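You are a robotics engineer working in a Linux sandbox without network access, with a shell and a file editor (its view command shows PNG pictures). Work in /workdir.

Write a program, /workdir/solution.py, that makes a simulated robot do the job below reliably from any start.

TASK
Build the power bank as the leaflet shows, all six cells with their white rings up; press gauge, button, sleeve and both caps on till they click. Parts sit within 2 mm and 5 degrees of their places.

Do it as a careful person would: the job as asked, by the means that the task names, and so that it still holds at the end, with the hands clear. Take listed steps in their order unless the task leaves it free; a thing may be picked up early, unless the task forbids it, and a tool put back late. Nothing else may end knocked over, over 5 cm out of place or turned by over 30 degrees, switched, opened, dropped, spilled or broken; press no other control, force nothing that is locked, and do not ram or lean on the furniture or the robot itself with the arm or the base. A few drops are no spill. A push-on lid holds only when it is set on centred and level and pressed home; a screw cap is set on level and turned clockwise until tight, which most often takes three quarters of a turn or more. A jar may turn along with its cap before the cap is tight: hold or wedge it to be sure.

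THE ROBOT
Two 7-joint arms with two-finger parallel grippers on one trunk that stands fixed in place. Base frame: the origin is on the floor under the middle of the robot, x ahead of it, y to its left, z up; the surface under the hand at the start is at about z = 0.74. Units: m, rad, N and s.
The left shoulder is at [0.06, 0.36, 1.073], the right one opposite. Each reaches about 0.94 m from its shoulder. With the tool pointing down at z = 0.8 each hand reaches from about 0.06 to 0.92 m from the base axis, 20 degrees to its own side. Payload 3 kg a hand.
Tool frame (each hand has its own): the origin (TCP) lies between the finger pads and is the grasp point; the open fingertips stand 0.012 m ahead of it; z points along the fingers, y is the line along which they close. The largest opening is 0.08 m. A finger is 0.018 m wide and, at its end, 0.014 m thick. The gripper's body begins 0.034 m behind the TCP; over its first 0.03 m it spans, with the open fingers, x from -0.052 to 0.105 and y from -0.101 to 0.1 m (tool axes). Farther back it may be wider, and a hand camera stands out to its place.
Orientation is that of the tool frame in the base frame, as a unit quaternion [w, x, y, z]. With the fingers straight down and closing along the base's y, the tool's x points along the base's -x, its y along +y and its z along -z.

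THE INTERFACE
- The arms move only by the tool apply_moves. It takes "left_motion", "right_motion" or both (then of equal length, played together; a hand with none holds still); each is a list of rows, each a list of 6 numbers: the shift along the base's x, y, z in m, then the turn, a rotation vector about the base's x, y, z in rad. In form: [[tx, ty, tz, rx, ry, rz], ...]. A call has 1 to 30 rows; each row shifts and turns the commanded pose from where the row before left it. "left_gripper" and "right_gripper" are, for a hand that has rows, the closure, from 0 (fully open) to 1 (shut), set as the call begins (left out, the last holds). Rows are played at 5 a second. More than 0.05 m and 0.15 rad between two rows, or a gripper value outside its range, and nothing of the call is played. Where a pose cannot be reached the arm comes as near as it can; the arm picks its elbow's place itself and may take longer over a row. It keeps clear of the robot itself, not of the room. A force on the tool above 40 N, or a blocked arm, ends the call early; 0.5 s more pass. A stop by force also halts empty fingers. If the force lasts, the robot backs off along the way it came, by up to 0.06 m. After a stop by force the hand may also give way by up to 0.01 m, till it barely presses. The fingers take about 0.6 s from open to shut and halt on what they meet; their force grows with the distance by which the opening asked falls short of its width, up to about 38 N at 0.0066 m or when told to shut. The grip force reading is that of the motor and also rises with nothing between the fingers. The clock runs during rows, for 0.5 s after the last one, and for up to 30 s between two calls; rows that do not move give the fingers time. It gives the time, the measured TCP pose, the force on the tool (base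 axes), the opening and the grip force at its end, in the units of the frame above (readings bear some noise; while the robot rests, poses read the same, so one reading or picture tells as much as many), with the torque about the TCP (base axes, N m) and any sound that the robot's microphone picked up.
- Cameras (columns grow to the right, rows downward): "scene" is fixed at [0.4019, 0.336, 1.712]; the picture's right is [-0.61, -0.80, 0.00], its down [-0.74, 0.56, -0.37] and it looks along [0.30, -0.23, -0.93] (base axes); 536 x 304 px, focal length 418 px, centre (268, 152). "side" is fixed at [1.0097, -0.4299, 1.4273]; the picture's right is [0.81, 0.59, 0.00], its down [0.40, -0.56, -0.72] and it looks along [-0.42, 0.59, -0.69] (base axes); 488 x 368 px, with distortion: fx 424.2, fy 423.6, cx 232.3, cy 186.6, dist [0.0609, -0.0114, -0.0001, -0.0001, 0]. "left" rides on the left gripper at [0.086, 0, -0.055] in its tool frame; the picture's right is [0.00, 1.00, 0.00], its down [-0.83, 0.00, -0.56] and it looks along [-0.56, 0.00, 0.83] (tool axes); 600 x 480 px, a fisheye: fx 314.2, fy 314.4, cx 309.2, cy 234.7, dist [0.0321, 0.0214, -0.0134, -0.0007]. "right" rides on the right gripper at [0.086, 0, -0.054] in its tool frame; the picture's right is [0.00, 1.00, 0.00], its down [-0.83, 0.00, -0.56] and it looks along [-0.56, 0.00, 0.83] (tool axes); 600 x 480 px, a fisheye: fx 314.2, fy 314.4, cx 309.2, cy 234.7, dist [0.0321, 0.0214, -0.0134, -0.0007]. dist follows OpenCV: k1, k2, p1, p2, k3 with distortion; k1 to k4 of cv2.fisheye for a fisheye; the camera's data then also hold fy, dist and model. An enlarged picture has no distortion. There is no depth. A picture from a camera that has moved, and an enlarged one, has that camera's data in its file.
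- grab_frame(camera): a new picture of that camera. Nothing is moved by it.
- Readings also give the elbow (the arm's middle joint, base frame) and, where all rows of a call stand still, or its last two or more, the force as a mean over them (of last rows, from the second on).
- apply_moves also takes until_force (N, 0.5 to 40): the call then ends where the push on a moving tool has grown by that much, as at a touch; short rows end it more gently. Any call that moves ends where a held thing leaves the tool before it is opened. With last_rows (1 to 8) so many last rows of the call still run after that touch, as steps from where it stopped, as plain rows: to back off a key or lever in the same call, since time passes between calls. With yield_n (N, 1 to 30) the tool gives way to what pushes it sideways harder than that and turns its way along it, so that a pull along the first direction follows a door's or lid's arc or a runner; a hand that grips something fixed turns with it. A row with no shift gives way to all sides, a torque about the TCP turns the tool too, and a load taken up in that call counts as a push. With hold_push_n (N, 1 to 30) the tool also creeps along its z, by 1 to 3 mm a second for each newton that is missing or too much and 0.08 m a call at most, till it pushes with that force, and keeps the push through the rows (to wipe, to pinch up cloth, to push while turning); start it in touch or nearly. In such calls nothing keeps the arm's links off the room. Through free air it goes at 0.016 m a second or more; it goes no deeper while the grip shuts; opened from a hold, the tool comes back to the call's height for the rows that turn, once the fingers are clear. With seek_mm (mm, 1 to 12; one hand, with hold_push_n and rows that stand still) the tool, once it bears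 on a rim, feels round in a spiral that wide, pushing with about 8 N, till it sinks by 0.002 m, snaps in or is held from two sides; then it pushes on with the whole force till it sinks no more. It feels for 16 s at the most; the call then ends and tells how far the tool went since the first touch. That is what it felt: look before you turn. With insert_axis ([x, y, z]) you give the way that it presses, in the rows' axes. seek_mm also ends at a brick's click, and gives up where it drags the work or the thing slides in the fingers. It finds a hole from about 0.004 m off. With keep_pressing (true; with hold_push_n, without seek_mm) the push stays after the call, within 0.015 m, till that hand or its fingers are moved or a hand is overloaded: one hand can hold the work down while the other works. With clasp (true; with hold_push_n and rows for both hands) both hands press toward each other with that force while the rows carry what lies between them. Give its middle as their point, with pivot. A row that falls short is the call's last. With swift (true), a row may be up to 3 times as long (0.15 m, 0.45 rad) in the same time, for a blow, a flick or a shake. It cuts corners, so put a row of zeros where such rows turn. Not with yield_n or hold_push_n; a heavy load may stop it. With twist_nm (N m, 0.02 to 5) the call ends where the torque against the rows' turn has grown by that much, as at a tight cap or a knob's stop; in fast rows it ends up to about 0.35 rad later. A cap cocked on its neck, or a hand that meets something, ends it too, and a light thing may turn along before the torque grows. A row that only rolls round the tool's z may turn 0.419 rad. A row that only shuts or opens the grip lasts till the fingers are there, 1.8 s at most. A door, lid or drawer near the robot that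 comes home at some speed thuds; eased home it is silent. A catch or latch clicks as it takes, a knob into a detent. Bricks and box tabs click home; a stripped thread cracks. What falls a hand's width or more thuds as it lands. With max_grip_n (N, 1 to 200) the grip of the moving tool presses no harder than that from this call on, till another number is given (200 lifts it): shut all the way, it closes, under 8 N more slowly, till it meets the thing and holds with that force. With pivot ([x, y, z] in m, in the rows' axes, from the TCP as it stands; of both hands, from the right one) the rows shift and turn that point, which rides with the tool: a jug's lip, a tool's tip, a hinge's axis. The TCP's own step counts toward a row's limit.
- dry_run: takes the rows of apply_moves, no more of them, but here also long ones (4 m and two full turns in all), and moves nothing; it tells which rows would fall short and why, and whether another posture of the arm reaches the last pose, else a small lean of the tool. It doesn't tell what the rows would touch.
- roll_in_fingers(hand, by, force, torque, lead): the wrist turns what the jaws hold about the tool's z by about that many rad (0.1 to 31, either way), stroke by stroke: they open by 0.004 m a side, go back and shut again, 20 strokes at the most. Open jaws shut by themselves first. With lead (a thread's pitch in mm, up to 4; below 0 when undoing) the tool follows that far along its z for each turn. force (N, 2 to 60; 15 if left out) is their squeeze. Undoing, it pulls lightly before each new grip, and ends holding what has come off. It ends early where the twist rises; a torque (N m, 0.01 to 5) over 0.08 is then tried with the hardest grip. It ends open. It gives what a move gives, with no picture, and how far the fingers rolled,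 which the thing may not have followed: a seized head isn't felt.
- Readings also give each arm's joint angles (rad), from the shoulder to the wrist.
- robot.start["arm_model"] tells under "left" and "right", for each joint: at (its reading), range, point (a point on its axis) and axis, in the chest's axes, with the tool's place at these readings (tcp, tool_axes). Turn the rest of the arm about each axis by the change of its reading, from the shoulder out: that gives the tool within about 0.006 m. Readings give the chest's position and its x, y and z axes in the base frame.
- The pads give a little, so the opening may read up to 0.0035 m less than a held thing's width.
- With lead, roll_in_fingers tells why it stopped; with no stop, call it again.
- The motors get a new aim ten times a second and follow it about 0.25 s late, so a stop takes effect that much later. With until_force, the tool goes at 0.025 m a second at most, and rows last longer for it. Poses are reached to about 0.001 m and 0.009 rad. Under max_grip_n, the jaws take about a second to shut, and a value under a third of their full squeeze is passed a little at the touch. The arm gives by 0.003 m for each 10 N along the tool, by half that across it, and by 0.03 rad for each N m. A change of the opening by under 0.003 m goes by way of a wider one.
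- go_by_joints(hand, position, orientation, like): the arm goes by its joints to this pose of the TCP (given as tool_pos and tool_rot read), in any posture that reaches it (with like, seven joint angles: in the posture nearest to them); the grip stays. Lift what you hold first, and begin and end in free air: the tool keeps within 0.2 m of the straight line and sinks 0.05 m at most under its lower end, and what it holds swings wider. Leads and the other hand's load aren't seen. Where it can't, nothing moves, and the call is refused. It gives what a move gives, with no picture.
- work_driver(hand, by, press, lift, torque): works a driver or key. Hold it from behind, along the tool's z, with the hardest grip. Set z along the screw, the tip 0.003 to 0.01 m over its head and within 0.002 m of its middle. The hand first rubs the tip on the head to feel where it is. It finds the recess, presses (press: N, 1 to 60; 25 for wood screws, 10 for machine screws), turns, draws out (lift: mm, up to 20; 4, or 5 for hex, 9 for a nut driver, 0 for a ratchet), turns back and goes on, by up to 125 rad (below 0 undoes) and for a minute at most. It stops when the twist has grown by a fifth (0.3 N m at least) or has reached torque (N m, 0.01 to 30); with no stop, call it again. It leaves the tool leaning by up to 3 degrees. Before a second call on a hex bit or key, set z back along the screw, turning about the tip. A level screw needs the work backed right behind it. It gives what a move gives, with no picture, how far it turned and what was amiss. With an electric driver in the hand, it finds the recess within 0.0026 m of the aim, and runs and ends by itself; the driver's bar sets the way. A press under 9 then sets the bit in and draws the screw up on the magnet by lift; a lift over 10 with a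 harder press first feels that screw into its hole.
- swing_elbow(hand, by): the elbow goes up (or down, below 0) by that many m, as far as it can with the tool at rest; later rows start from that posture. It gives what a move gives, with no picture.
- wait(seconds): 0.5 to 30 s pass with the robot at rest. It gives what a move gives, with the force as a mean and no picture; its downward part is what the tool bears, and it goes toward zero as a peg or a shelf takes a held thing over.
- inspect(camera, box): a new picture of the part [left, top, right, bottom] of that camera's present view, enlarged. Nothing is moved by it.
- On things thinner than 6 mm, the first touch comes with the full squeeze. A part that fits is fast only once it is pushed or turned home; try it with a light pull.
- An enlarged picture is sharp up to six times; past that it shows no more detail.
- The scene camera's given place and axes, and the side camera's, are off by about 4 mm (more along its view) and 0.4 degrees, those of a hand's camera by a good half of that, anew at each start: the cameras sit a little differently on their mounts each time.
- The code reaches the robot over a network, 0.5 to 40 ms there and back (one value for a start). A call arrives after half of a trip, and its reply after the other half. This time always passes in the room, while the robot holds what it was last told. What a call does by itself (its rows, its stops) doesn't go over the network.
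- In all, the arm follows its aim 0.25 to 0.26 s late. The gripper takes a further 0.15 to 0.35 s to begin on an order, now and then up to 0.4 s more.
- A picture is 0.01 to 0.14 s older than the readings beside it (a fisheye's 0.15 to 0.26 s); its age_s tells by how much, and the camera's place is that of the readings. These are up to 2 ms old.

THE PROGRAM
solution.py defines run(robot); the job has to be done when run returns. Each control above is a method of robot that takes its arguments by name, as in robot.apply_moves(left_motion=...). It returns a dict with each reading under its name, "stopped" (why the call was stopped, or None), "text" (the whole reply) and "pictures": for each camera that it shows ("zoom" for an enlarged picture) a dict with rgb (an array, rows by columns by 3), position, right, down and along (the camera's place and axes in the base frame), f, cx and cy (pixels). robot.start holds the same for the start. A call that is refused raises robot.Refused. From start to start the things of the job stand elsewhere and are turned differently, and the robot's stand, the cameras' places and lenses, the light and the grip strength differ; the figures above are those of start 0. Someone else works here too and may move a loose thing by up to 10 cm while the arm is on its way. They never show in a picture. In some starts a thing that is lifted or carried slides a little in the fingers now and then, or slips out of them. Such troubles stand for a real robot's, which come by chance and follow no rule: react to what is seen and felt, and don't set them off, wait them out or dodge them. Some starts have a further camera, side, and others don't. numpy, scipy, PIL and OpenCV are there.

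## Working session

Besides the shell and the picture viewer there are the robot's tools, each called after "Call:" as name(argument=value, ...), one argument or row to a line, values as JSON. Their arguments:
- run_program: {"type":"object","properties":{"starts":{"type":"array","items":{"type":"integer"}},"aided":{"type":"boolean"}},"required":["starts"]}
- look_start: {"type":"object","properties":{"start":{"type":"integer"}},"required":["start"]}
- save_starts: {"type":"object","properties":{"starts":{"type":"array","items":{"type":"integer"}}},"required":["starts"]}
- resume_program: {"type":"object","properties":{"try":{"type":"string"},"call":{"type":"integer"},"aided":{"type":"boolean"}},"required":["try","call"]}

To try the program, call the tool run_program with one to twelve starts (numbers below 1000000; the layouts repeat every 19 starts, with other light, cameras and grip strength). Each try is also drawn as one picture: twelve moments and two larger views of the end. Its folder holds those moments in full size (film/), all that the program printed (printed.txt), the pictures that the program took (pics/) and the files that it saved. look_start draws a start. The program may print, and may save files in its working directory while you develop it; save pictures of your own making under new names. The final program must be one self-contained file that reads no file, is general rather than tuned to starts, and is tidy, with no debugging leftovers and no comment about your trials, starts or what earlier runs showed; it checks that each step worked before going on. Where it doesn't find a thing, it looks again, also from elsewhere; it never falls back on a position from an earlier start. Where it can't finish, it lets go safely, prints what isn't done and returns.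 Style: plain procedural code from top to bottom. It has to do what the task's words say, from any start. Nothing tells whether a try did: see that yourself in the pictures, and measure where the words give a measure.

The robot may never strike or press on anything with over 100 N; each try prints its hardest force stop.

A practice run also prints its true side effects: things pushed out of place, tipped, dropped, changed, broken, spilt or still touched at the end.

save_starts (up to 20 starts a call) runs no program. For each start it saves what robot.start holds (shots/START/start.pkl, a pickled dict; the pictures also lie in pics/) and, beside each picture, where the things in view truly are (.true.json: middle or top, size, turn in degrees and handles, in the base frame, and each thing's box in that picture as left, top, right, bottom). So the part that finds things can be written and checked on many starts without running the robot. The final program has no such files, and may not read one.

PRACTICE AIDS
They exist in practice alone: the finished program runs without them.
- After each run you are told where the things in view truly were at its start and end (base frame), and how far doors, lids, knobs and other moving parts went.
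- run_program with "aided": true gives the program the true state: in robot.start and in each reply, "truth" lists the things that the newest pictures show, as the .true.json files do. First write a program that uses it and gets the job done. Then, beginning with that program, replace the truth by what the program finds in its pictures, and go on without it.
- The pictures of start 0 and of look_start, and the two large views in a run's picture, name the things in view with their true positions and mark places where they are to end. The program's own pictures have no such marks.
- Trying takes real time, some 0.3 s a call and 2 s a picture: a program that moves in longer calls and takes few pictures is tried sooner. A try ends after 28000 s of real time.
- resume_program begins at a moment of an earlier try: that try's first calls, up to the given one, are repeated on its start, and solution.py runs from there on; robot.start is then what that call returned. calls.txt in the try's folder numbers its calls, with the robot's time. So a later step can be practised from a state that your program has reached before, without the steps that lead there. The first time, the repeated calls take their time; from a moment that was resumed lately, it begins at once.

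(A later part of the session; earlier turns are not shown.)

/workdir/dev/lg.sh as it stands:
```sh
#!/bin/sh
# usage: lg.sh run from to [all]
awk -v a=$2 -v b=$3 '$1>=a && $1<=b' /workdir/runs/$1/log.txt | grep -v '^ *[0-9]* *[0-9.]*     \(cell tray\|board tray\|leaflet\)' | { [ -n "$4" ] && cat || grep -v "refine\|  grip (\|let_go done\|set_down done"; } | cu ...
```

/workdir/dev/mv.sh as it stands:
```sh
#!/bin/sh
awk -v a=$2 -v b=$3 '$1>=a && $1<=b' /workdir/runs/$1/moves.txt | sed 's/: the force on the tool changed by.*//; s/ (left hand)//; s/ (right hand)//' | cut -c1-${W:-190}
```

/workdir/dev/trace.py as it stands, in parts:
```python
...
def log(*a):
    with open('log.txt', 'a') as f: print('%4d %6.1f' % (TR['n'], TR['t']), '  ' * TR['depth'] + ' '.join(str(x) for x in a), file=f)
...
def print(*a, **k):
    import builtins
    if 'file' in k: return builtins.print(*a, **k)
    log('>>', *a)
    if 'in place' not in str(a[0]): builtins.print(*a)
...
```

View /workdir/pics/m.png

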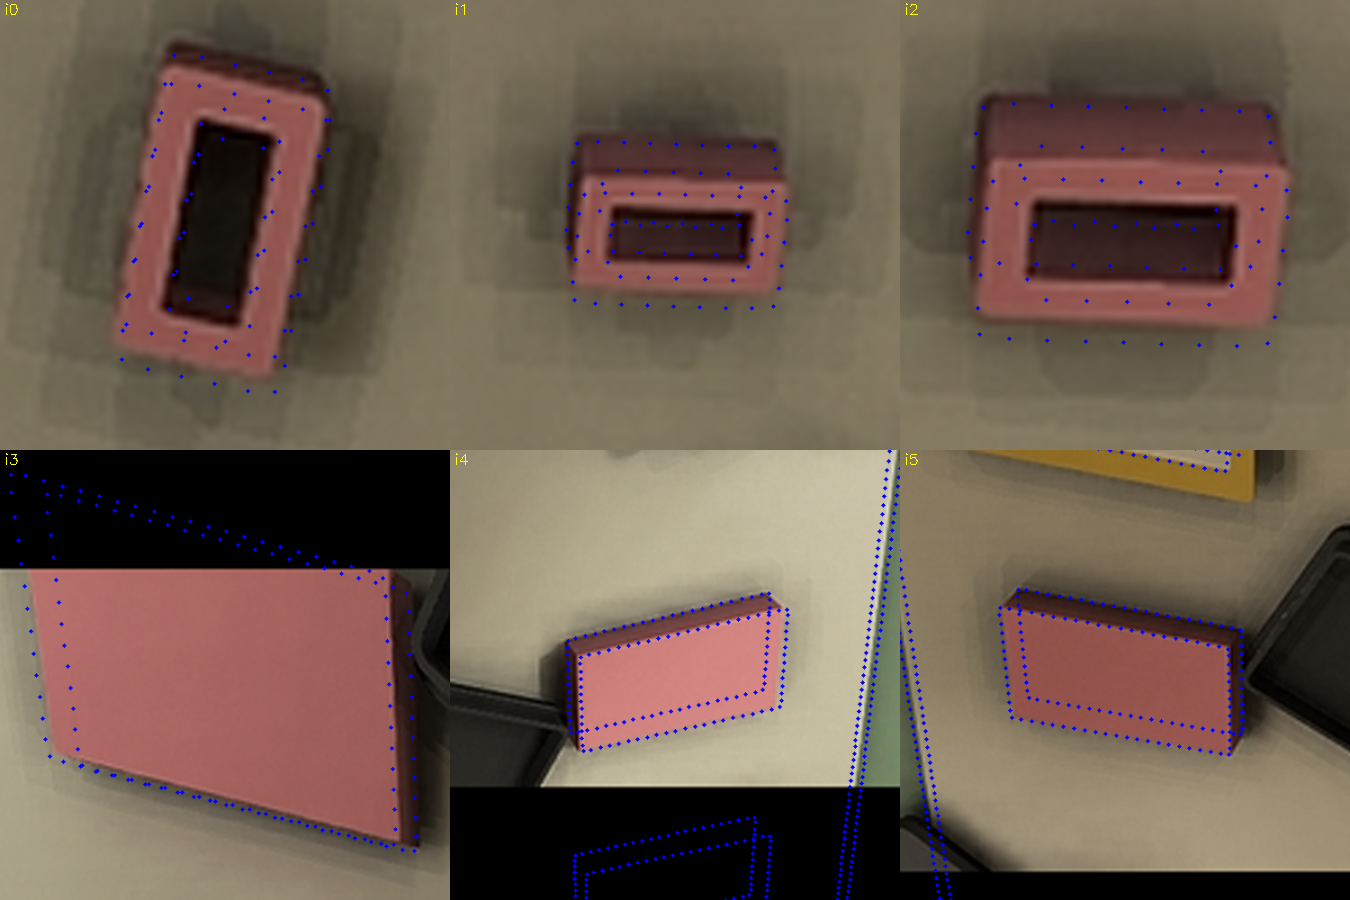

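```bash
cd /workdir; cat > dev/h2.py <<'E'
import glob,re,sys
for d in sorted(sum([glob.glob('/workdir/runs/%s_*'%r) for r in sys.argv[2:]],[])):
    L=open(d+'/log.txt').read().split('\n'); M={int(l.split()[0]):l for l in open(d+'/moves.txt')}
    for i,l in enumerate(L):
        m=re.search(r'TAKE (%s) \(\S+ \S+ (\S+)\).*err \[(.*?)\]'%sys.argv[1],l)
        if not m: continue
        n=int(l.split()[0]); t0=float(l.split()[1]); k=max(x for x in M if x<=n and ' take 5' in M[x]) if any(x<=n and ' take 5' in M[x] for x in M) else 0
        if n-k>2: continue
        z=re.search(r'\(\S+ \S+ (\S+)\).*gap (\S+)',M[k]); out=[]
        for l2 in L[i+1:]:
            g=re.search(r' grip \((.*?)\).*tilt (\S+)',l2)
            if g: out.append('%.0fs:%s/%s'%(float(l2.split()[1])-t0,g[1].split()[2],g[2]))
            if 'let_go' in l2 or 'Trouble' in l2: out.append('%.0fs %s'%(float(l2.split()[1])-t0,'LOST' if 'between' in l2 else 'TR' if 'Trouble' in l2 else 'ok')); break
        print(d[-11:],m[1],'z',z[1],z[2],' '.join(out))
E
python3 dev/h2.py 'green|yellow' 020 024
```

```text
/020_start1 green z 765.00 63.4/26 5s:11.16/0.11 9s:11.21/0.13 18s ok
/020_start1 yellow z 766.40 42.3/26 4s:12.19/0.53 8s:12.17/0.51 16s ok
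020_start11 green z 765.40 63.7/32 4s LOST
020_start11 green z 752.60 63.3/32 4s:12.58/0.36 8s:12.77/0.22 26s ok
020_start17 green z 766.50 63.6/28 5s:12.52/1.11 9s:12.64/1.25 15s ok
020_start18 green z 766.30 42.3/36 3s:12.39/0.55 7s:12.42/0.55 24s ok
020_start18 yellow z 766.30 42.2/36 4s:12.01/0.98 8s:12.03/1.03 16s ok
/020_start3 green z 766.40 42.7/22 4s:12.96/0.38 8s:12.96/0.31 16s ok
/020_start3 yellow z 766.60 42.4/22 3s:12.28/0.07 8s:12.32/0.09 16s ok
/020_start5 green z 766.60 63.3/34 5s:13.11/0.26 14s ok
/020_start5 green z 757.40 63.3/34 5s:12.63/0.49 9s:12.66/0.42 18s ok
/020_start5 yellow z 764.40 62.8/34 4s:10.20/0.86 8s:10.17/0.97 20s ok
/020_start8 green z 766.60 42.1/41 6s:12.85/0.55 9s:12.85/0.62 27s ok
/020_start8 yellow z 766.40 42.1/41 4s:12.08/0.53 8s:12.02/0.51 16s ok
/020_start9 green z 765.30 63.2/38 6s:11.45/0.16 10s:11.42/0.28 28s ok
/020_start9 yellow z 766.30 42.1/38 4s:11.85/0.40 8s:11.87/0.41 19s ok
024_start38 green z 765.80 63.6/22 11s LOST
024_start38 green z 759.60 63.6/22 4s LOST
024_start39 green z 765.50 63.6/33 7s:11.73/0.47 12s:11.80/0.58 18s ok
024_start40 green z 765.40 42.6/23 8s:11.82/0.23 14s:11.77/0.21 23s ok
024_start40 yellow z 766.30 42.3/23 6s:12.19/0.35 11s:12.16/0.40 19s ok
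024_start41 green z 765.40 63.7/24 7s:11.66/0.54 12s:11.65/0.58 25s ok
024_start43 green z 766.30 63.4/40 8s:12.58/0.61 16s ok
024_start43 green z 757.30 42.4/41 11s:12.59/0.26 16s:12.71/0.27 25s ok
024_start43 yellow z 765.50 62.8/41 7s:11.18/0.33 13s:11.11/0.40 20s ok
024_start44 green z 766.40 42.3/41 3s LOST
024_start44 green z 753.90 0.2/28 0s TR
024_start44 green z 752.80 63.2/41 6s LOST
024_start44 green z 768.20 63.2/40 0s LOST
024_start45 green z 766.60 42.5/26 8s:12.86/0.24 14s:12.91/0.27 32s ok
024_start45 yellow z 766.60 63.0/26 6s LOST
024_start46 green z 766.30 42.2/38 8s:12.57/1.07 13s:12.65/1.10 28s ok
024_start46 yellow z 766.10 42.2/38 6s:11.72/0.33 12s:11.75/0.38 20s ok
024_start47 green z 765.10 63.7/20 7s:11.28/0.75 13s:11.20/0.77 24s ok
024_start47 yellow z 766.40 42.5/20 6s:12.12/0.39 12s:12.10/0.41 20s ok
024_start48 green z 766.40 42.2/44 7s:12.80/0.70 13s:12.75/0.78 21s ok
024_start48 yellow z 765.40 62.8/44 7s:11.13/0.10 13s:11.09/0.18 21s ok
024_start49 green z 765.60 42.6/39 9s:12.11/0.31 17s ok
024_start49 green z 753.00 42.3/39 4s:13.43/1.17 10s:13.93/1.62 28s ok
024_start49 yellow z 765.30 62.5/39 6s:11.07/0.40 11s:11.00/0.47 19s ok
```

```bash
cd /workdir; python3 dev/h2.py 'foot|grey|cell|red|blue|gauge|button|sleeve|top cap|dust cap' 020 024 > /tmp/h2.txt; python3 - <<'E'
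import re,collections
ref=collections.defaultdict(list); rows=[]
for l in open('/tmp/h2.txt'):
    m=re.match(r'\S*?(\d+_start\d+) (.*?) z (\S+) (\S+) (.*)',l); g=[(float(a),float(b),float(c)) for a,b,c in re.findall(r'(\d+)s:(\S+)/(\S+)',m[5])]
    rows.append((m[1],m[2],g,l.strip()))
nom={'cell':61,'grey':18.5,'red':13.8,'blue':17.5,'gauge':15.5,'button':14.5,'sleeve':78,'top cap':16,'dust cap':22.5}
print(len(rows))
for r,n,g,l in rows:
    if 'LOST' in l or (g and n in nom and max(x[2] for x in g)<9 and (max(abs(x[1]-nom[n]) for x in g)>1.3 or max(x[2] for x in g)>2)) or (g and max(x[1] for x in g)-min(x[1] for x in g)>.6) or (g and max(x[2] for x in g)>9): print(l)
E
```

```text
336
/020_start1 foot z 757.60 67.7/26 5s:19.04/11.14 13s ok
/020_start1 cell z 800.60 17.4/26 4s:72.23/0.26 4s TR
/020_start1 cell z 798.30 17.0/26 4s LOST
/020_start1 cell z 763.60 17.3/26 5s:9.26/89.85 13s ok
/020_start1 cell z 765.00 16.9/26 2s:11.38/89.14 9s ok
/020_start1 cell z 764.90 16.8/26 1s:11.03/89.33 9s ok
/020_start1 cell z 765.10 16.6/26 2s:11.38/89.30 9s ok
/020_start1 cell z 763.60 17.0/26 2s:9.95/89.97 10s ok
/020_start1 cell z 763.80 16.9/26 2s:10.06/89.77 10s ok
/020_start1 cell z 764.00 17.0/26 2s:10.38/89.56 10s ok
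/020_start1 cell z 763.80 16.9/26 2s:10.13/89.91 10s ok
/020_start1 cell z 764.20 17.2/26 2s:10.22/89.92 10s ok
/020_start1 cell z 765.30 17.1/26 2s:12.08/89.00 10s ok
/020_start1 cell z 765.80 16.9/26 2s:9.49/91.30 6s TR
/020_start1 cell z 763.00 16.8/26 2s:8.97/89.81 10s ok
/020_start1 cell z 763.30 17.0/26 2s:9.24/89.78 10s ok
/020_start1 cell z 763.50 16.9/26 2s:9.59/89.52 9s ok
/020_start1 cell z 763.70 16.7/26 2s:9.66/89.94 10s ok
/020_start1 cell z 763.40 17.0/27 2s:9.37/90.03 10s ok
/020_start1 cell z 763.60 16.9/26 2s:9.62/90.17 10s ok
/020_start1 cell z 764.10 16.9/26 2s:10.01/90.05 9s ok
/020_start1 cell z 763.50 16.9/26 2s:9.34/90.53 10s ok
/020_start1 cell z 763.90 17.0/26 6s:48.28/39.98 14s ok
/020_start1 red z 758.90 43.9/26 6s:15.80/11.52 14s ok
/020_start1 blue z 758.20 14.7/26 4s:19.93/2.09 9s:20.04/2.19 19s ok
/020_start1 gauge z 761.80 25.2/26 11s:13.98/33.47 19s ok
/020_start1 button z 760.80 9.3/26 4s:15.05/1.12 8s:14.84/5.65 16s ok
/020_start1 sleeve z 823.90 52.0/26 4s:82.18/34.14 12s ok
/020_start1 sleeve z 823.10 52.0/26 2s LOST
020_start11 cell z 791.40 17.5/32 5s:46.06/1.13 13s ok
020_start17 grey z 762.00 43.7/28 9s:24.45/22.72 17s ok
020_start18 grey z 762.80 43.4/36 4s:16.74/0.57 8s:16.71/0.58 16s ok
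020_start18 gauge z 758.40 24.8/36 4s:17.65/1.34 10s:17.65/0.94 16s ok
020_start18 button z 757.80 9.0/36 10s:16.85/21.20 18s ok
020_start18 button z 759.20 9.2/36 4s:13.74/4.74 9s:13.73/2.41 20s ok
020_start18 sleeve z 799.40 52.3/36 4s:54.63/0.28 13s ok
/020_start3 cell z 800.50 17.3/22 5s:55.50/23.23 5s TR
/020_start3 cell z 806.40 17.8/22 4s:61.45/0.45 8s:58.39/3.20 21s ok
/020_start3 cell z 798.50 17.8/22 7s:54.39/22.30 15s ok
/020_start3 red z 756.10 44.0/22 6s:12.87/1.97 10s:12.86/2.01 19s ok
/020_start3 sleeve z 824.50 52.2/22 4s:84.04/0.30 11s ok
/020_start3 button z 754.40 9.3/22 4s:14.45/2.80 8s:14.77/4.30 16s ok
/020_start5 cell z 786.30 17.5/34 4s:46.03/0.94 12s ok
/020_start5 foot z 761.50 46.6/35 3s:32.12/45.13 10s ok
/020_start5 cell z 801.20 17.4/34 3s:61.22/0.68 8s:60.61/0.53 17s ok
/020_start5 red z 761.00 64.2/34 6s:16.22/11.82 14s ok
/020_start5 blue z 771.50 7.1/34 6s:17.36/10.75 14s ok
/020_start5 gauge z 759.90 10.7/34 6s:17.92/22.77 13s ok
/020_start5 gauge z 760.40 25.4/34 4s:13.86/0.28 9s:13.69/0.74 16s ok
/020_start5 button z 754.60 8.9/34 5s:14.99/2.85 9s:15.16/4.19 28s ok
/020_start8 grey z 761.10 43.5/41 5s:19.33/11.60 13s ok
/020_start8 button z 754.60 9.3/41 4s:15.30/2.61 9s:15.35/0.73 16s ok
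/020_start9 red z 764.20 43.8/38 5s:24.84/21.85 13s ok
/020_start9 sleeve z 799.00 52.2/38 3s:53.37/0.60 11s ok
024_start39 foot z 757.60 51.2/33 7s:33.98/28.61 16s ok
024_start39 cell z 790.70 17.6/33 6s:45.31/0.52 15s ok
024_start39 grey z 760.10 43.8/33 7s:14.48/0.08 14s ok
024_start39 cell z 801.30 17.2/33 4s LOST
024_start40 cell z 777.90 17.5/23 9s:19.39/67.81 17s ok
024_start40 cell z 805.90 17.5/23 5s:61.26/2.96 5s TR
024_start40 gauge z 761.90 11.5/23 9s:22.35/37.09 11s TR
024_start40 gauge z 757.70 11.0/23 5s:17.13/0.30 12s ok
024_start40 gauge z 755.70 25.1/23 6s:17.43/38.46 6s TR
024_start40 button z 757.50 8.7/23 6s:18.21/0.43 11s:18.35/0.47 19s ok
024_start41 cell z 798.70 17.5/25 11s:53.86/24.29 13s TR
024_start43 foot z 756.40 72.0/41 9s:17.32/22.37 17s ok
024_start43 red z 761.40 64.2/41 9s:16.92/14.57 17s ok
024_start43 gauge z 758.60 10.5/41 8s:18.31/0.06 16s ok
024_start45 cell z 798.20 17.4/25 6s:52.86/25.05 14s ok
024_start45 sleeve z 826.30 51.9/26 6s:81.08/14.98 13s ok
024_start46 grey z 759.90 48.6/37 7s:14.28/0.46 15s ok
024_start46 grey z 762.40 43.7/38 6s:16.47/0.18 6s TR
024_start47 red z 762.90 44.3/20 6s:23.34/22.07 14s ok
024_start47 gauge z 758.00 11.2/20 7s:22.30/36.81 15s ok
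024_start47 gauge z 760.10 11.4/20 7s:13.48/1.08 14s ok
024_start47 button z 759.50 9.2/20 6s:12.20/2.66 6s TR
024_start48 cell z 795.80 17.2/44 8s:46.86/37.64 15s ok
024_start48 top cap z 843.90 51.6/44 4s:16.50/3.27 4s TR
024_start49 blue z 754.80 42.0/39 6s:12.13/1.49 12s:12.11/1.51 19s ok
024_start49 gauge z 760.40 25.1/39 7s:13.08/0.99 7s TR
024_start49 gauge z 760.30 25.1/40 7s:14.28/0.20 13s:14.09/0.42 19s ok
024_start49 button z 761.30 8.3/39 5s:16.73/14.94 13s ok
024_start49 sleeve z 827.60 51.7/39 4s:81.39/7.59 12s ok
```

```bash
cd /workdir; grep -c square_up runs/024*/log.txt | tr '\n' ' '; for s in 49; do n=$(grep "STEP 15" runs/024_start$s/log.txt | head -1 | awk '{print $1}'); m=$(grep "TAKE top" runs/024_start$s/log.txt | head -1 | awk '{print $1}'); dev/lg.sh 024_start$s $((m)) $((m+200)) | cut -c1-200 | grep -v "^.\{12\}    [a-z]" ; W=170 dev/mv.sh 024_start$s $((m+5)) $((m+70)) | sed 's/stops so far.*//'; done
```

```text
runs/024_start38/log.txt:0 runs/024_start39/log.txt:0 runs/024_start40/log.txt:1 runs/024_start41/log.txt:0 runs/024_start42/log.txt:0 runs/024_start43/log.txt:1 runs/024_start44/log.txt:0 runs/024_start45/log.txt:0 runs/024_start46/log.txt:0 runs/024_start47/log.txt:0 runs/024_start48/log.txt:0 runs/024_start49/log.txt:1  916 1338.1 TAKE top cap (781.41 40.64 756.44) yaw -89.89 tilt 0.30 err [-0.6 -0.3 -0.6] yaw 0.1 T0   0.4s
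 926 1350.9   AIM top cap (692.87 148.74 838.13) yaw -119.04 tilt 0.25 err [-0.1 -0.2  0.1] yaw -0.0 T0   1.4s
 931 1359.4   feel_in done 
 956 1390.8     ## heard: snap, pop
 957 1391.9   press_home done 
 961 1395.1   SITS_RIGHT top cap (693.19 148.82 820.47) yaw -118.68 tilt 0.12 err [-0.8 -0.2 -0.5] yaw 0.3 T0  True 1.6s
 983 1420.8   press_home done 
1006 1447.5   press_home done 
1040 1485.1   press_home done 
1044 1488.3   SITS_RIGHT top cap (698.51 147.75 821.37) yaw -119.24 tilt 0.23 err [-1.5  0.8  0.4] yaw -0.2 T0  False 1.6s
1068 1515.5   press_home done 
1092 1543.3   press_home done 
 922 1347.3 l move<travel<aim<insert 7 (695.00 151.50 858.50) yaw -29.32 tilt 0.34 F [ 0.6  0.  -0.1] gap 51.4/39 q0.3 
 923 1348.4 l move<travel<aim<insert 3 (693.30 149.60 858.40) yaw -28.96 tilt 0.34 F [0.6 0.2 0. ] gap 51.4/39 q0.3 
 924 1349.7 l move<travel<aim<insert 4 (691.80 149.20 853.20) yaw -28.96 tilt 0.34 F [-0.2  0.2 -0.4] gap 51.4/39 q0.3 
 925 1350.9 l move<aim<insert 3 (692.40 149.20 853.60) yaw -28.96 tilt 0.34 F [-0.5 -1.  -0.5] gap 51.4/39 q0.3 
 927 1352.5 l feel_in<insert 3 (693.40 150.00 847.90) yaw -28.60 tilt 0.16 F [0.6 0.4 0.1] gap 51.4/39 q0.3 
 928 1356.6 l lower<feel_in<insert 18 (691.90 149.40 837.70) yaw -28.71 tilt 0.16 F [0.7 0.3 2.6] gap 51.4/38 q0.3 
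 929 1357.5 l bear_down<feel_in<insert 2 (692.10 149.30 837.50) yaw -28.71 tilt 0.23 F [-0.3  0.4  3.6] gap 51.4/39 q0.3 
 930 1358.5 l bear_down<feel_in<insert 2 (692.40 149.20 837.40) yaw -28.71 tilt 0.34 F [-1.6  1.4  4.7] gap 51.4/39 q0.3 
 931 1359.4 l bear_down<feel_in<insert 2 (692.80 148.90 837.50) yaw -28.71 tilt 0.46 F [-1.7  0.9  6.6] gap 51.4/39 q0.3 
 932 1362.2 l let_go<insert 5 (692.60 148.90 837.80) yaw -28.71 tilt 0.46 F [0.3 0.6 0.2] gap 64.4/0 q0.3 
 933 1363.5 l move<let_go<insert 4 (692.30 149.00 849.40) yaw -28.71 tilt 0.46 F [-0.7 -0.8  0.4] gap 64.4/0 q0.3 
 934 1364.6 l move<let_go<insert 3 (692.80 150.10 852.40) yaw -28.71 tilt 0.46 F [-0.4  0.1  0.1] gap 64.4/0 q0.3 
 935 1365.8 l move<travel<press_home<insert 3 (692.30 149.30 857.30) yaw -28.71 tilt 0.46 F [ 0.7 -0.3  1. ] gap 64.4/0 q0.3 
 936 1369.9 l move<travel<press_home<insert 18 (692.50 148.00 856.90) yaw -118.56 tilt 0.11 F [-0.9  0.7  0.4] gap 0.0/30 q0.3 
 937 1372.7 l lower<press_home<insert 14 (693.30 148.70 842.50) yaw -118.56 tilt 0.11 F [-0.1 -0.4  0.5] gap 0.0/30 q0.3 stopped in row 11
 938 1373.6 l bear_down<press_home<insert 2 (693.30 148.60 842.30) yaw -118.56 tilt 0.11 F [-0.3  0.5  1.8] gap 0.0/30 q0.3 
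 939 1374.6 l bear_down<press_home<insert 2 (693.50 149.20 842.10) yaw -118.56 tilt 0.11 F [-0.4 -0.8  2.5] gap 0.0/30 q0.3 
 940 1375.5 l bear_down<press_home<insert 2 (693.60 149.30 842.10) yaw -118.56 tilt 0.11 F [-1.1 -1.1  3.1] gap 0.0/30 q0.3 
 941 1376.4 l bear_down<press_home<insert 2 (693.70 149.30 841.90) yaw -118.56 tilt 0.26 F [-1.3 -0.7  4.1] gap 0.0/30 q0.3 
 942 1377.3 l bear_down<press_home<insert 2 (693.70 149.30 841.90) yaw -118.56 tilt 0.26 F [-0.5  0.1  4.5] gap 0.0/31 q0.3 
 943 1378.2 l bear_down<press_home<insert 2 (693.30 149.10 841.80) yaw -118.51 tilt 0.32 F [0.4 0.6 3.6] gap 0.0/30 q0.3 
 944 1379.2 l bear_down<press_home<insert 2 (693.20 149.30 841.70) yaw -118.56 tilt 0.32 F [ 0.8 -0.2  5.6] gap 0.0/31 q0.3 
 945 1380.1 l bear_down<press_home<insert 2 (693.60 149.20 841.60) yaw -118.56 tilt 0.32 F [-0.7 -0.2  6. ] gap 0.0/30 q0.3 
 946 1381.0 l bear_down<press_home<insert 2 (693.90 149.20 841.60) yaw -118.56 tilt 0.32 F [-1.2  1.6  5.8] gap 0.0/30 q0.3 
 947 1381.9 l bear_down<press_home<insert 2 (693.80 149.40 841.30) yaw -118.56 tilt 0.41 F [-0.5  0.   8.8] gap 0.0/31 q0.3 
 948 1382.9 l bear_down<press_home<insert 2 (693.80 149.40 841.30) yaw -118.56 tilt 0.41 F [-1.3  1.   7.5] gap 0.0/30 q0.3 
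 949 1383.8 l bear_down<press_home<insert 2 (694.30 149.20 841.10) yaw -118.56 tilt 0.41 F [-2.2  0.8  9.5] gap 0.0/30 q0.3 
 950 1384.7 l bear_down<press_home<insert 2 (694.00 149.50 841.00) yaw -118.66 tilt 0.65 F [ 0.1 -0.1 10.9] gap 0.0/30 q0.3 
 951 1385.6 l bear_down<press_home<insert 2 (694.00 149.50 841.00) yaw -118.66 tilt 0.65 F [-1.4  0.  10.9] gap 0.0/30 q0.3 
 952 1386.5 l bear_down<press_home<insert 2 (694.30 149.00 840.80) yaw -118.66 tilt 0.57 F [-1.1  1.9 11.8] gap 0.0/30 q0.3 
 953 1387.5 l bear_down<press_home<insert 2 (694.20 148.90 840.70) yaw -118.66 tilt 0.73 F [-1.1  0.9 14.4] gap 0.0/31 q0.3 
 954 1388.4 l bear_down<press_home<insert 2 (694.30 149.00 840.70) yaw -118.66 tilt 0.73 F [-0.4  1.  14.3] gap 0.0/30 q0.3 
 955 1389.3 l bear_down<press_home<insert 2 (694.50 149.00 840.50) yaw -118.66 tilt 0.73 F [-1.1  0.3 15.6] gap 0.0/30 q0.3 
 956 1390.8 l move<press_home<insert 5 (691.20 149.40 857.40) yaw -118.51 tilt 0.11 F [-0.1  0.  -0.4] gap 0.0/30 q0.3 heard: snap, pop
 957 1391.9 l move<press_home<insert 3 (692.70 149.90 860.60) yaw -118.66 tilt 0.11 F [ 0.5 -0.1  0.6] gap 0.0/30 q0.3 
 959 1394.0 l move<travel<go_over<sits_right 7 (669.40 108.50 957.70) yaw -119.07 tilt 0.11 F [-0.5  0.5  0.8] gap 39.7/0 q0.4 
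 960 1395.1 l move<travel<go_over<sits_right 3 (667.70 106.00 955.80) yaw -118.56 tilt 0.11 F [-0.5  0.  -0.2] gap 39.7/0 q0.4 
 962 1398.8 l move<travel<press_home<insert 7 (693.70 144.60 857.00) yaw -119.07 tilt 0.26 F [-0.1 -0.7  0.1] gap 0.1/30 q0.3 
 963 1399.9 l move<travel<press_home<insert 3 (691.30 149.40 854.60) yaw -119.07 tilt 0.16 F [-0.4  0.2  0.6] gap 0.1/30 q0.3 
 964 1402.8 l lower<press_home<insert 14 (690.10 150.30 840.10) yaw -119.07 tilt 0.16 F [-0.8 -0.4  1.1] gap 0.1/30 q0.3 stopped in row 12
 965 1403.7 l bear_down<press_home<insert 2 (690.10 150.30 840.10) yaw -119.07 tilt 0.16 F [ 0.7  0.5 -0.3] gap 0.1/30 q0.3 
 966 1404.6 l bear_down<press_home<insert 2 (689.40 151.30 840.20) yaw -119.07 tilt 0.26 F [ 1.3 -1.5  1.8] gap 0.1/30 q0.3 
 967 1405.5 l bear_down<press_home<insert 2 (689.80 151.20 839.80) yaw -119.07 tilt 0.16 F [-1.3  0.8  6.3] gap 0.1/31 q0.3 
 968 1406.4 l bear_down<press_home<insert 2 (689.90 151.20 839.80) yaw -119.07 tilt 0.16 F [-1.1 -1.8  7.9] gap 0.1/30 q0.3 
 969 1407.4 l bear_down<press_home<insert 2 (690.30 151.40 840.00) yaw -119.07 tilt 0.16 F [-0.2 -0.5  5.8] gap 0.1/30 q0.3 
 970 1408.3 l bear_down<press_home<insert 2 (690.60 151.40 840.00) yaw -119.07 tilt 0.16 F [-1.6 -0.7  8. ] gap 0.1/30 q0.3 
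 971 1409.2 l bear_down<press_home<insert 2 (690.40 151.30 840.00) yaw -119.07 tilt 0.32 F [0.  1.1 7.9] gap 0.1/30 q0.3 
 972 1410.1 l bear_down<press_home<insert 2 (690.40 151.20 840.00) yaw -119.07 tilt 0.32 F [0.1 1.3 9. ] gap 0.1/30 q0.3 
 973 1411.0 l bear_down<press_home<insert 2 (690.80 151.20 839.70) yaw -119.07 tilt 0.16 F [-2.2  0.7 12.2] gap 0.1/30 q0.3 
 974 1412.0 l bear_down<press_home<insert 2 (691.00 151.20 839.70) yaw -119.07 tilt 0.26 F [-2.4  1.3 11.5] gap 0.1/30 q0.3 
 975 1412.9 l bear_down<press_home<insert 2 (690.80 151.30 839.70) yaw -119.07 tilt 0.41 F [ 1.1 -0.5 10.8] gap 0.1/31 q0.3 
 976 1413.8 l bear_down<press_home<insert 2 (691.00 151.50 839.70) yaw -119.07 tilt 0.32 F [-1.7  0.9 13.2] gap 0.1/31 q0.3 
 977 1414.7 l bear_down<press_home<insert 2 (691.20 151.20 839.60) yaw -119.07 tilt 0.32 F [-2.3  0.9 14.7] gap 0.1/30 q0.3 
 978 1415.6 l bear_down<press_home<insert 2 (691.70 151.10 839.80) yaw -119.07 tilt 0.32 F [-2.7  0.7 14.4] gap 0.1/30 q0.3 
 979 1416.5 l bear_down<press_home<insert 2 (691.70 151.20 839.80) yaw -119.07 tilt 0.49 F [-0.4  0.2 15.6] gap 0.1/30 q0.3 
 980 1417.5 l bear_down<press_home<insert 2 (691.90 151.20 839.80) yaw -119.07 tilt 0.49 F [-0.4  0.3 17.5] gap 0.1/30 q0.3 
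 981 1418.4 l bear_down<press_home<insert 2 (691.60 151.30 839.80) yaw -119.07 tilt 0.49 F [ 0.3  0.6 17. ] gap 0.1/31 q0.3 
 982 1419.3 l bear_down<press_home<insert 2 (691.60 151.50 839.70) yaw -119.07 tilt 0.57 F [-0.1 -0.4 19.3] gap 0.1/30 q0.3 
 983 1420.8 l move<press_home<insert 5 (691.70 148.80 858.70) yaw -119.07 tilt 0.49 F [0.3 0.  0.2] gap 0.1/31 q0.3 
 984 1425.0 l move<travel<press_home<insert 18 (693.10 149.30 849.80) yaw -29.07 tilt 0.36 F [ 0.  -0.2 -0.2] gap 34.9/0 q0.3 
 985 1427.4 l lower<press_home<insert 14 (693.20 148.70 840.10) yaw -29.07 tilt 0.36 F [-0.2 -0.3  0.8] gap 34.9/0 q0.3 stopped in row 9
 986 1428.3 l bear_down<press_home<insert 2 (693.20 148.80 840.10) yaw -29.07 tilt 0.36 F [ 0.3 -0.1  1. ] gap 34.9/0 q0.3 
```

```bash
cd /workdir; cat > dev/pr.py <<'E'
import re,sys
# compact view of the moves of a run between two calls
run,a,b=sys.argv[1],int(sys.argv[2]),int(sys.argv[3]); last=None; out=''
for l in open('/workdir/runs/%s/moves.txt'%run):
    n=int(l.split()[0])
    if not a<=n<=b: continue
    m=re.match(r'\s*\d+\s+\S+ (\w) (\S*) \d+ \((\S+) (\S+) (\S+)\) yaw (\S+) tilt (\S+) F \[(.*?)\] gap (\S+)',l)
    if not m: continue
    F=[float(x) for x in m[8].split()]; who=m[2].split('<'); h=re.search(r'heard: ([a-z, ]+)',l); h=' **'+h[1].strip() if h else ''; st='!' if 'stopped' in l else ''
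    if 'travel' in who and not h and not st: continue
    tag=who[0]+'<'+(who[1] if len(who)>1 else '')
    if tag!=last or who[0] not in('bear_down','settle'):
        if who[0] in('lower','bear_down','settle') and last and not last.startswith('lower') or who[0] not in('lower','bear_down','settle'): out+='\n%d %s '%(n,m[1])
        out+='%s(%.1f %.1f y%.0f t%.1f g%s) '%(tag if who[0] not in('lower','bear_down') else who[0][:3],float(m[3]),float(m[4]),float(m[6]),float(m[7]),m[9].split('/')[0])
    out+='%.1f/%.0f%s%s '%(float(m[5]),F[2],st,h); last=tag
print(out)
E
for s in 43 40 46 48; do echo "=== $s"; m=$(grep "AIM sleeve" runs/024_start$s/log.txt | head -1 | awk '{print $1}'); dev/lg.sh 024_start$s $m $((m+175)) | grep "AIM\|SITS\|>>" | cut -c1-150; python3 dev/pr.py 024_start$s $m $((m+130)) | grep -v "let_go\|take\|^$" | cut -c1-420; done
```

```text
=== 43
 995 1566.8   AIM sleeve (616.86 156.34 756.90) yaw 149.66 tilt 0.45 err [0.6 0.2 0.9] yaw -0.3 T0   1.6s
1005 1580.8   SITS_RIGHT sleeve (617.17 156.89 744.16) yaw 149.76 tilt 0.32 err [1.  0.7 0.2] yaw -0.2 T0  True 1.8s
1005 1580.8 >> The sleeve is in place.
1024 1606.8   AIM top cap (617.75 155.81 837.87) yaw 149.54 tilt 0.47 err [ 0.7 -0.2 -0.1] yaw -0.5 T0 flat  1.4s
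1058 1649.1   SITS_RIGHT top cap (616.85 157.45 820.29) yaw 149.76 tilt 0.35 err [-0.2  1.4  0.3] yaw -0.2 T0 flat True 1.4s
1058 1649.1 >> The top cap is in place.
1058 1649.1 >> limit
996 r feel_in<insert(616.3 156.5 y60 t0.5 g51.9) 830.9/-1 
997 r low(616.1 156.4 y60 t0.5 g51.9) 828.3/0! 
998 r feel_in<insert(617.1 156.9 y60 t0.5 g51.9) 829.9/-2 
999 r low(616.6 156.4 y60 t0.3 g51.9) 823.8/-1! **snap 
1023 r move<aim(617.8 155.4 y60 t0.6 g51.5) 854.3/-1 
1025 r feel_in<insert(616.6 157.5 y60 t0.5 g51.5) 849.2/1 
1026 r low(617.8 157.2 y60 t0.5 g51.5) 841.7/1! bea(616.9 156.9 y60 t0.5 g51.5) 841.6/2 841.5/3 841.4/3 841.4/5 841.4/5 841.2/5 
1033 r feel_in<insert(617.0 156.2 y60 t0.5 g51.5) 841.4/-0 
1034 r low(616.9 156.4 y60 t0.5 g51.5) 838.3/-0! bea(616.9 156.3 y60 t0.5 g51.5) 838.2/-0 837.9/1 
1041 r low(617.2 156.7 y150 t0.4 g0.0) 841.2/1! bea(617.2 156.7 y150 t0.4 g0.0) 841.2/0 841.3/2 841.1/4 841.1/4 841.0/5 841.0/6 841.0/6 840.9/8 840.8/9 840.8/10 840.7/11 840.7/10 839.7/10 **snap 
1055 r move<press_home(616.7 156.8 y150 t0.4 g0.0) 857.9/-0 
=== 40
 962 1495.5   AIM sleeve (668.90 -100.87 762.00) yaw -179.22 tilt 0.49 err [-0.1 -0.2  0. ] yaw -0.2 T0 flat  1.5s
 970 1506.8   SITS_RIGHT sleeve (669.11 -102.07 749.27) yaw 179.69 tilt 0.32 err [-0.1 -0.2  0.3] yaw -0.3 T0 flat True 1.7s
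 970 1506.8 >> The sleeve is in place.
 992 1544.7   AIM top cap (669.67 -101.66 842.94) yaw -0.02 tilt 0.16 err [-0.3  0.3 -0.1] yaw -0.0 T0 flat  1.5s
1023 1579.2   SITS_RIGHT top cap (669.02 -101.88 825.39) yaw -0.10 tilt 0.18 err [ 0.   0.1 -0.6] yaw -0.1 T0 flat True 1.4s
1023 1579.2 >> The top cap is in place.
1048 1616.4   AIM dust cap (669.63 -81.45 838.90) yaw 179.46 tilt 0.54  flat  1.2s
1093 1680.8 >> Trouble with the dust cap: the dust cap doesn't go in.
1104 1702.3 >> limit
963 r feel_in<insert(670.0 -102.0 y90 t0.7 g52.4) 835.2/-1 
964 r low(669.1 -102.2 y90 t0.6 g52.4) 827.7/-1! **snap 
973 r unwind<go_home(400.4 -450.2 y-0 t0.3 g64.0) 1020.6/0 
991 r move<aim(670.1 -101.5 y180 t0.1 g72.4) 859.5/1 
993 r feel_in<insert(669.8 -101.6 y180 t0.1 g72.4) 854.3/-0 
994 r low(670.0 -101.7 y180 t0.1 g72.4) 846.6/1! bea(670.0 -101.7 y180 t0.1 g72.4) 846.6/0 846.4/3 846.2/4 846.2/4 845.9/6 
1000 r feel_in<insert(669.5 -101.3 y180 t0.1 g72.4) 846.7/1 
1001 r low(669.0 -101.4 y-180 t0.3 g72.4) 846.4/-0! bea(669.0 -102.3 y180 t0.6 g72.4) 846.4/2 846.3/2 846.0/4 846.0/4 845.8/6 
1007 r feel_in<insert(669.1 -102.3 y-180 t0.5 g72.4) 846.8/-1 
1008 r low(669.4 -102.4 y-180 t0.5 g72.4) 846.5/2! bea(669.4 -102.4 y180 t0.3 g72.4) 846.3/2 846.3/2 845.9/5 846.0/5 845.9/5 
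1014 r feel_in<insert(669.2 -102.5 y180 t0.4 g72.4) 846.0/0 
1015 r low(669.9 -101.7 y180 t0.4 g72.4) 843.1/-0! bea(669.9 -101.6 y-180 t0.3 g72.4) 843.1/-1 842.7/1 
1047 r move<aim(669.4 -83.7 y90 t0.8 g11.3) 862.5/0 
1049 r feel_in<insert(668.3 -82.9 y90 t0.7 g11.3) 857.4/-1 
1050 r low(668.1 -83.2 y90 t0.7 g11.3) 855.7/1! 
1051 r feel_in<insert(668.0 -82.8 y90 t0.7 g11.3) 857.8/-0 
1052 r low(668.9 -83.4 y90 t0.7 g11.3) 855.7/1! 
1053 r feel_in<insert(668.7 -84.7 y90 t0.7 g11.3) 857.6/-0 
1054 r low(668.3 -84.3 y90 t0.7 g11.3) 855.7/1! 
1055 r feel_in<insert(668.3 -84.3 y90 t0.7 g11.3) 857.6/1 
1056 r low(668.7 -83.4 y90 t0.7 g11.3) 855.7/1! 
1057 r feel_in<insert(667.2 -83.7 y90 t0.8 g11.3) 856.9/-0 
1058 r low(667.2 -83.4 y90 t0.7 g11.3) 855.8/1! 
1059 r feel_in<insert(668.0 -83.5 y90 t0.8 g11.3) 856.8/-0 
1060 r low(667.9 -84.2 y90 t0.7 g11.3) 855.9/0! 
1061 r feel_in<insert(667.4 -83.1 y90 t0.8 g11.3) 857.0/0 
1062 r low(668.4 -84.0 y90 t0.8 g11.3) 855.5/0! 
1063 r feel_in<insert(668.5 -83.3 y90 t0.8 g11.3) 857.6/-0 
1064 r low(668.2 -82.9 y90 t0.8 g11.3) 855.7/1! 
1065 r feel_in<insert(667.0 -83.6 y90 t0.8 g11.3) 857.0/-1 
1066 r low(668.1 -83.1 y90 t0.7 g11.3) 855.6/-1! 
1067 r feel_in<insert(667.7 -84.2 y90 t0.8 g11.3) 857.2/0 
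1068 r low(667.9 -83.5 y90 t0.7 g11.3) 855.7/0! 
1069 r feel_in<insert(669.0 -83.6 y90 t0.8 g11.3) 857.0/0 
1070 r low(669.2 -83.6 y90 t0.7 g11.3) 855.6/0! 
1071 r feel_in<insert(668.2 -83.4 y90 t0.8 g11.3) 857.0/0 
1072 r low(668.3 -83.6 y90 t0.8 g11.3) 855.7/0! 
1073 r feel_in<insert(668.2 -82.6 y90 t0.8 g11.3) 857.2/-0 
1074 r low(668.8 -82.4 y90 t0.8 g11.3) 855.8/1! 
1075 r feel_in<insert(667.4 -84.5 y90 t0.7 g11.3) 857.1/1 
1076 r low(667.1 -84.3 y90 t0.7 g11.3) 855.7/0! 
1077 r feel_in<insert(667.3 -83.3 y90 t0.7 g11.3) 856.9/0 
1078 r low(667.4 -83.2 y90 t0.7 g11.3) 855.7/0! 
1079 r feel_in<insert(668.2 -84.5 y90 t0.7 g11.3) 858.1/-1 
1080 r low(668.5 -84.4 y90 t0.7 g11.3) 855.8/0! 
1081 r feel_in<insert(667.3 -81.9 y90 t0.7 g11.3) 858.1/0 
1082 r low(668.1 -82.4 y90 t0.7 g11.3) 855.6/1! 
1083 r feel_in<insert(669.6 -84.1 y90 t0.8 g11.3) 857.1/-0 
1084 r low(669.4 -83.8 y90 t0.8 g11.3) 855.5/-0! 
1085 r feel_in<insert(668.3 -84.7 y90 t0.8 g11.3) 858.2/0 
1086 r low(667.5 -83.9 y90 t0.8 g11.3) 855.6/1! **pop 
1087 r feel_in<insert(668.6 -83.0 y90 t0.8 g11.3) 857.6/-0 
1088 r low(668.7 -82.9 y90 t0.8 g11.3) 855.5/1! 
1089 r feel_in<insert(668.3 -84.4 y90 t0.7 g11.3) 857.4/-0 
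1090 r low(668.9 -83.7 y90 t0.7 g11.3) 855.7/1! 
1091 r feel_in<insert(667.5 -83.2 y90 t0.7 g11.3) 857.0/1 
1092 r low(667.1 -82.3 y90 t0.8 g11.3) 855.5/2! 
=== 46
 655  941.0   AIM sleeve (608.14 -104.62 762.06) yaw -179.98 tilt 0.19 err [ 0.1 -0.5  0.1] yaw 0.0 T0 flat  1.5s
 663  951.8   SITS_RIGHT sleeve (609.19 -104.83 749.37) yaw 179.99 tilt 0.14 err [ 0.1 -0.8  0.4] yaw -0.0 T0 flat True 1.6s
 663  951.8 >> The sleeve is in place.
 711 1027.8   AIM top cap (609.36 -105.06 843.47) yaw 179.94 tilt 0.42 err [ 0.3 -1.   0.5] yaw -0.1 T0   1.6s
 732 1057.5   SITS_RIGHT top cap (609.10 -103.70 825.35) yaw 179.87 tilt 0.24 err [0.1 0.3 0.4] yaw -0.1 T0  True 1.8s
 805 1141.2   SITS_RIGHT top cap (612.04 -103.02 825.56) yaw 179.86 tilt 0.29 err [ 1.   0.  -0.4] yaw -0.1 T0  True 1.8s
656 r feel_in<insert(607.7 -104.9 y90 t0.1 g52.1) 835.0/-1 
657 r low(608.6 -103.9 y90 t0.3 g52.1) 827.5/-2! **snap 
684 l move<set_down(706.7 22.7 y-61 t0.7 g51.4) 763.2/1 
685 l low(707.2 22.3 y-61 t0.7 g51.4) 759.4/-0! 
710 r move<aim(608.7 -104.9 y90 t0.8 g51.7) 859.4/0 
712 r feel_in<insert(608.8 -105.1 y90 t0.9 g51.7) 854.0/-0 
713 r low(609.0 -104.9 y90 t0.9 g51.7) 843.0/-0! 
718 r low(609.2 -104.6 y0 t0.4 g0.1) 846.3/0! bea(609.3 -104.6 y0 t0.4 g0.1) 846.1/3 846.0/4 846.0/4 845.8/6 845.8/8 845.8/9 845.8/9 845.8/10 845.7/12 844.8/11 **snap 
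729 r move<press_home(608.9 -105.6 y0 t0.4 g0.1) 864.1/0 **pop 
734 r low(610.0 -103.5 y0 t0.4 g0.3) 845.0/1! bea(609.5 -103.7 y0 t0.4 g0.3) 844.9/2 844.8/4 844.8/3 844.7/6 844.9/7 844.9/7 844.7/9 844.7/9 844.6/12 844.6/11 844.6/15 844.6/13 844.6/13 844.6/15 844.6/16 844.6/18 844.5/19 
752 r move<press_home(608.7 -103.9 y-0 t0.3 g0.3) 864.6/-1 
754 r low(608.5 -104.4 y90 t0.4 g35.2) 845.4/0! bea(608.6 -104.4 y90 t0.4 g35.2) 845.4/0 844.9/4 844.9/2 844.8/4 844.8/5 844.8/5 844.7/8 844.9/9 844.9/10 844.8/12 844.8/14 844.8/14 844.7/15 844.7/15 844.7/17 844.7/18 844.7/17 844.8/19 
773 r move<press_home(609.2 -105.0 y90 t0.4 g35.2) 860.7/0 
775 r low(608.7 -79.6 y179 t0.5 g0.0) 847.0/1! bea(609.5 -80.0 y179 t0.5 g0.0) 846.6/3 846.5/3 846.4/5 846.3/4 846.3/4 846.1/6 846.3/6 846.1/6 846.1/8 846.0/9 
=== 48
 707 1061.4   AIM sleeve (687.41 -39.13 761.23) yaw 44.29 tilt 0.27 err [-0.4 -0.2  0.2] yaw 0.3 T0 flat  1.7s
 724 1080.3   SITS_RIGHT sleeve (687.28 -39.20 749.15) yaw 45.26 tilt 0.18 err [0.3 0.7 0.1] yaw 0.3 T0 flat True 2.0s
 724 1080.3 >> The sleeve is in place.
 752 1124.7   AIM top cap (688.83 -40.23 842.01) yaw -134.77 tilt 0.18 err [-0.2 -0.2  0. ] yaw 0.2 T0   1.5s
 770 1151.4   SITS_RIGHT top cap (688.07 -39.04 825.33) yaw -134.78 tilt 0.29 err [ 0.1 -0.1 -0.7] yaw 0.2 T0  True 1.7s
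 839 1230.1   SITS_RIGHT top cap (690.80 -37.89 827.10) yaw -135.09 tilt 0.19 err [-0.2  0.1 -0.9] yaw -0.1 T0  False 1.8s
708 l feel_in<insert(688.1 -39.1 y-45 t0.3 g52.0) 833.6/-2 
709 l low(688.3 -40.2 y-45 t0.1 g52.0) 830.5/-1! bea(688.1 -39.7 y-45 t0.3 g52.0) 830.7/-2 830.2/-1 829.8/-1 828.1/-1 828.0/-2 827.9/-0 827.6/2 827.6/3 826.6/3 **snap 
751 r move<aim(688.3 -39.6 y-44 t1.6 g51.7) 857.1/0 
753 r feel_in<insert(688.7 -39.3 y-44 t1.6 g51.7) 852.7/-0 
754 r low(689.8 -38.9 y-44 t1.6 g51.7) 842.7/1! **pop 
759 r low(689.2 -40.5 y45 t0.2 g0.1) 847.1/0! **snap, snap bea(689.3 -40.4 y45 t0.2 g0.1) 846.6/0 846.5/2 846.5/2 846.4/5 846.4/4 846.3/5 846.2/6 **pop 
767 r move<press_home(688.3 -40.1 y45 t0.2 g0.1) 863.1/0 
772 r low(688.2 -39.7 y46 t0.3 g0.0) 846.2/0! bea(688.2 -39.7 y46 t0.3 g0.0) 846.2/0 846.1/2 846.1/3 846.1/4 845.9/5 845.9/5 845.8/7 845.8/7 846.0/10 845.9/10 845.9/11 845.9/10 845.8/12 845.8/13 845.7/14 845.7/15 845.7/16 845.3/16 845.2/22 
792 r move<press_home(687.6 -40.0 y46 t0.3 g0.0) 863.7/-0 
794 r low(688.8 -40.6 y-44 t0.4 g34.9) 846.5/-0! bea(687.7 -40.4 y-44 t0.4 g34.9) 846.5/-0 846.1/1 846.1/2 846.0/4 846.0/6 846.0/5 846.0/6 846.1/7 846.1/6 846.3/9 846.3/10 846.3/10 846.2/12 846.2/13 846.2/14 846.2/16 846.2/17 846.2/17 846.1/19 
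814 r move<press_home(688.6 -38.8 y-45 t0.3 g35.0) 859.9/-0 
816 r low(671.6 -21.7 y45 t0.2 g0.0) 847.0/1! bea(671.6 -21.7 y45 t0.2 g0.0) 847.0/1 846.9/3 846.7/4 846.7/4 846.6/5 846.5/7 846.5/8 846.4/9 846.4/8 846.4/11 846.4/11 846.3/12 846.3/14 846.3/13 846.3/13 846.2/15 846.1/16 846.1/17 846.1/19 
836 r move<press_home(671.9 -23.5 y45 t0.3 g0.0) 864.5/0 
```

```bash
cd /workdir; cat dev/x2.py; for r in runs/021* runs/022*; do echo == $r; cut -c1-260 $r/printed.txt | head -24; done
```

```text
import glob
def where(tag):
    r = STATE['robot'].r.inspect(camera=STATE['hand'], box=[200, 200, 400, 400]); TR['n'] += 1
    log(tag, ' '.join('%s %s' % (NAMES.get(t['name'], t['name'])[:6], np.round(np.array(t['centre']) * 1e3).astype(int)) for t in r['truth'] if NAMES.get(t['name']) in [m['name'] for m in STATE['stack']]))
def pull(hand, name, tips, width, rise):
    th = member(name); fr = over_part(hand, th['pose'], tips, (90, 270))
    travel(hand, shifted(fr, 0.015 * UP), width + 8 * MM); move(hand, [[shifted(fr, MM * UP)]], 4 * MM, until_force=4); settle(hand, fr, .5 * MM, .35 * MM)
    send(hand, [STILL] * 5, opening=0)
    send(hand, [[0, 0, rise / 6, 0, 0, 0]] * 6 + [STILL] * 3); where('lifted ' + name)
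    lower(hand, rise + MM, 2.5); send(hand, [STILL] * 5, opening=width + 8 * MM); move(hand, [[shifted(fr, 0.03 * UP)]])
def poke(hand, name, x, y, z, forces, opening=0.0):
    fr = over_part(hand, member(name)['pose'] @ pose([x * MM, y * MM, 0]), z, (90, 270))
    travel(hand, shifted(fr, 0.012 * UP), opening); lower(hand, 0.016, 3, 1.5 * MM)
    for f in forces:
        send(hand, [STILL] * 10, hold_push_n=f, keep_pressing=True); log('poke', name, x, y, f, reading(hand, 'contact_force'), '%.1f' % (tool(hand)[2, 3] * 1e3 - fr[2, 3] * 1e3))
    STATE['aim'][hand] = tool(hand); move(hand, [[shifted(fr, 0.02 * UP)]], 0.005); log('poked')
def run(robot):
    os.makedirs('v', exist_ok=True); robot = Spy(robot)
    foot = [t for t in robot.start['truth'] if t['name'] == 'case foot'][0]['centre']
    y = robot.start['left_tool_pos'][1]; s = 3 if abs(y - .3961) < .002 else 8 if abs(y - .2819) < .002 else 9
    f = sorted(glob.glob('/workdir/runs/020_start%d/state*.pkl' % s), key=lambda f: int(f.split('state')[-1][:-4]))[0]
    S, no = pickle.load(open(f, 'rb')); STATE.update(S, robot=robot, reply=robot.start)
    for t in STATE['things'] + STATE['stack']: t['shape'] = new_thing(t['name'], None)['shape']
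    for h in HANDS: STATE['aim'][h] = tool(h); move(h, [[HOME[h]]], opening=0.08)
    steps = leaflet_steps(); F = (5, 9, 13, 18, 25, 32)
    if s != 8:
        build([steps[0], steps[14]]); h = STATE['hand']
        jobs = [lambda: poke(h, 'sleeve', 0, 0, 80, F, 0.04), lambda: poke(h, 'sleeve', 32, 0, 80, F), lambda: pull(h, 'sleeve', 66, 52.3 * MM, 8 * MM)]
        def cap():
            STATE['stack'].append(dict(member('foot'), name='blue')); build([steps[15]])
        jobs += [cap, lambda: pull(STATE['hand'], 'top cap', 4.5, 52.2 * MM, 8 * MM), lambda: poke(STATE['hand'], 'top cap', 0, 0, 8.5, F, 0.03), lambda: poke(STATE['hand'], 'top cap', 0, 25, 8.5, F, 0.02), lambda: pull(STATE['hand'], 'top cap', 4.5, 52.2 * MM, 8 * MM)]
    else:
        plan = next_transfer({'name': 'blue'}); use(plan['hand']); examine(plan); plan = next_transfer({'name': 'blue'}); use(plan['hand']); examine(plan); take(plan); set_down(plan['goal'], plan['put_margin']); examine(plan)
        STATE['stack'].append(plan['thing']); build([steps[12], steps[13], dict(steps[16], guides=['blue'])]); h = STATE['hand']
        jobs = [lambda: poke(h, 'gauge', 0, 0, 10, F), lambda: poke(h, 'button', 0, 0, 10.6, F), lambda: poke(h, 'dust cap', 0, 0, 17.2, F), lambda: pull(h, 'dust cap', 11, 12 * MM, 8 * MM), lambda: pull(h, 'button', 6, 10 * MM, 5 * MM)]
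    for f in jobs:
        try: f()
        except Exception: log(traceback.format_exc())
    log('END real %.0f' % (time.time() - TR['t0']))
== runs/021_start3
Traceback (most recent call last):
  File "solution.py", line 1994, in run
    move('left', [[shifted(tool('left'), 0.05 * UP)]], 0.01); use('right'); where('start')
                                                                            ~~~~~^^^^^^^^^
  File "solution.py", line 1973, in where
    r = STATE['robot'].grab_frame(camera='scene')
  File "solution.py", line 1859, in f
    h = k.get('hand') or ('left' if 'left_motion' in k else 'right'); w, x, y, z = r[h + '_tool_rot']
                                                                                   ~^^^^^^^^^^^^^^^^^
KeyError: 'right_tool_rot'
== runs/022_start3
== runs/022_start8
Trouble with the dust cap: the left arm was stopped: stopped in row 11 (left hand): the force on the tool changed by as much as was asked; the commanded pose now lies on the row's line, as far along as the tool got.
While setting a part down: the left arm was stopped: stopped in row 9 (left hand): the force on the tool changed by as much as was asked; the commanded pose now lies on the row's line, as far along as the tool got.
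While setting a part down: the left arm was stopped: stopped in row 8 (left hand): the force on the tool changed by as much as was asked; the commanded pose now lies on the row's line, as far along as the tool got.
While setting a part down: the left arm was stopped: stopped in row 9 (left hand): the force on the tool changed by as much as was asked; the commanded pose now lies on the row's line, as far along as the tool got.
== runs/022_start9
```

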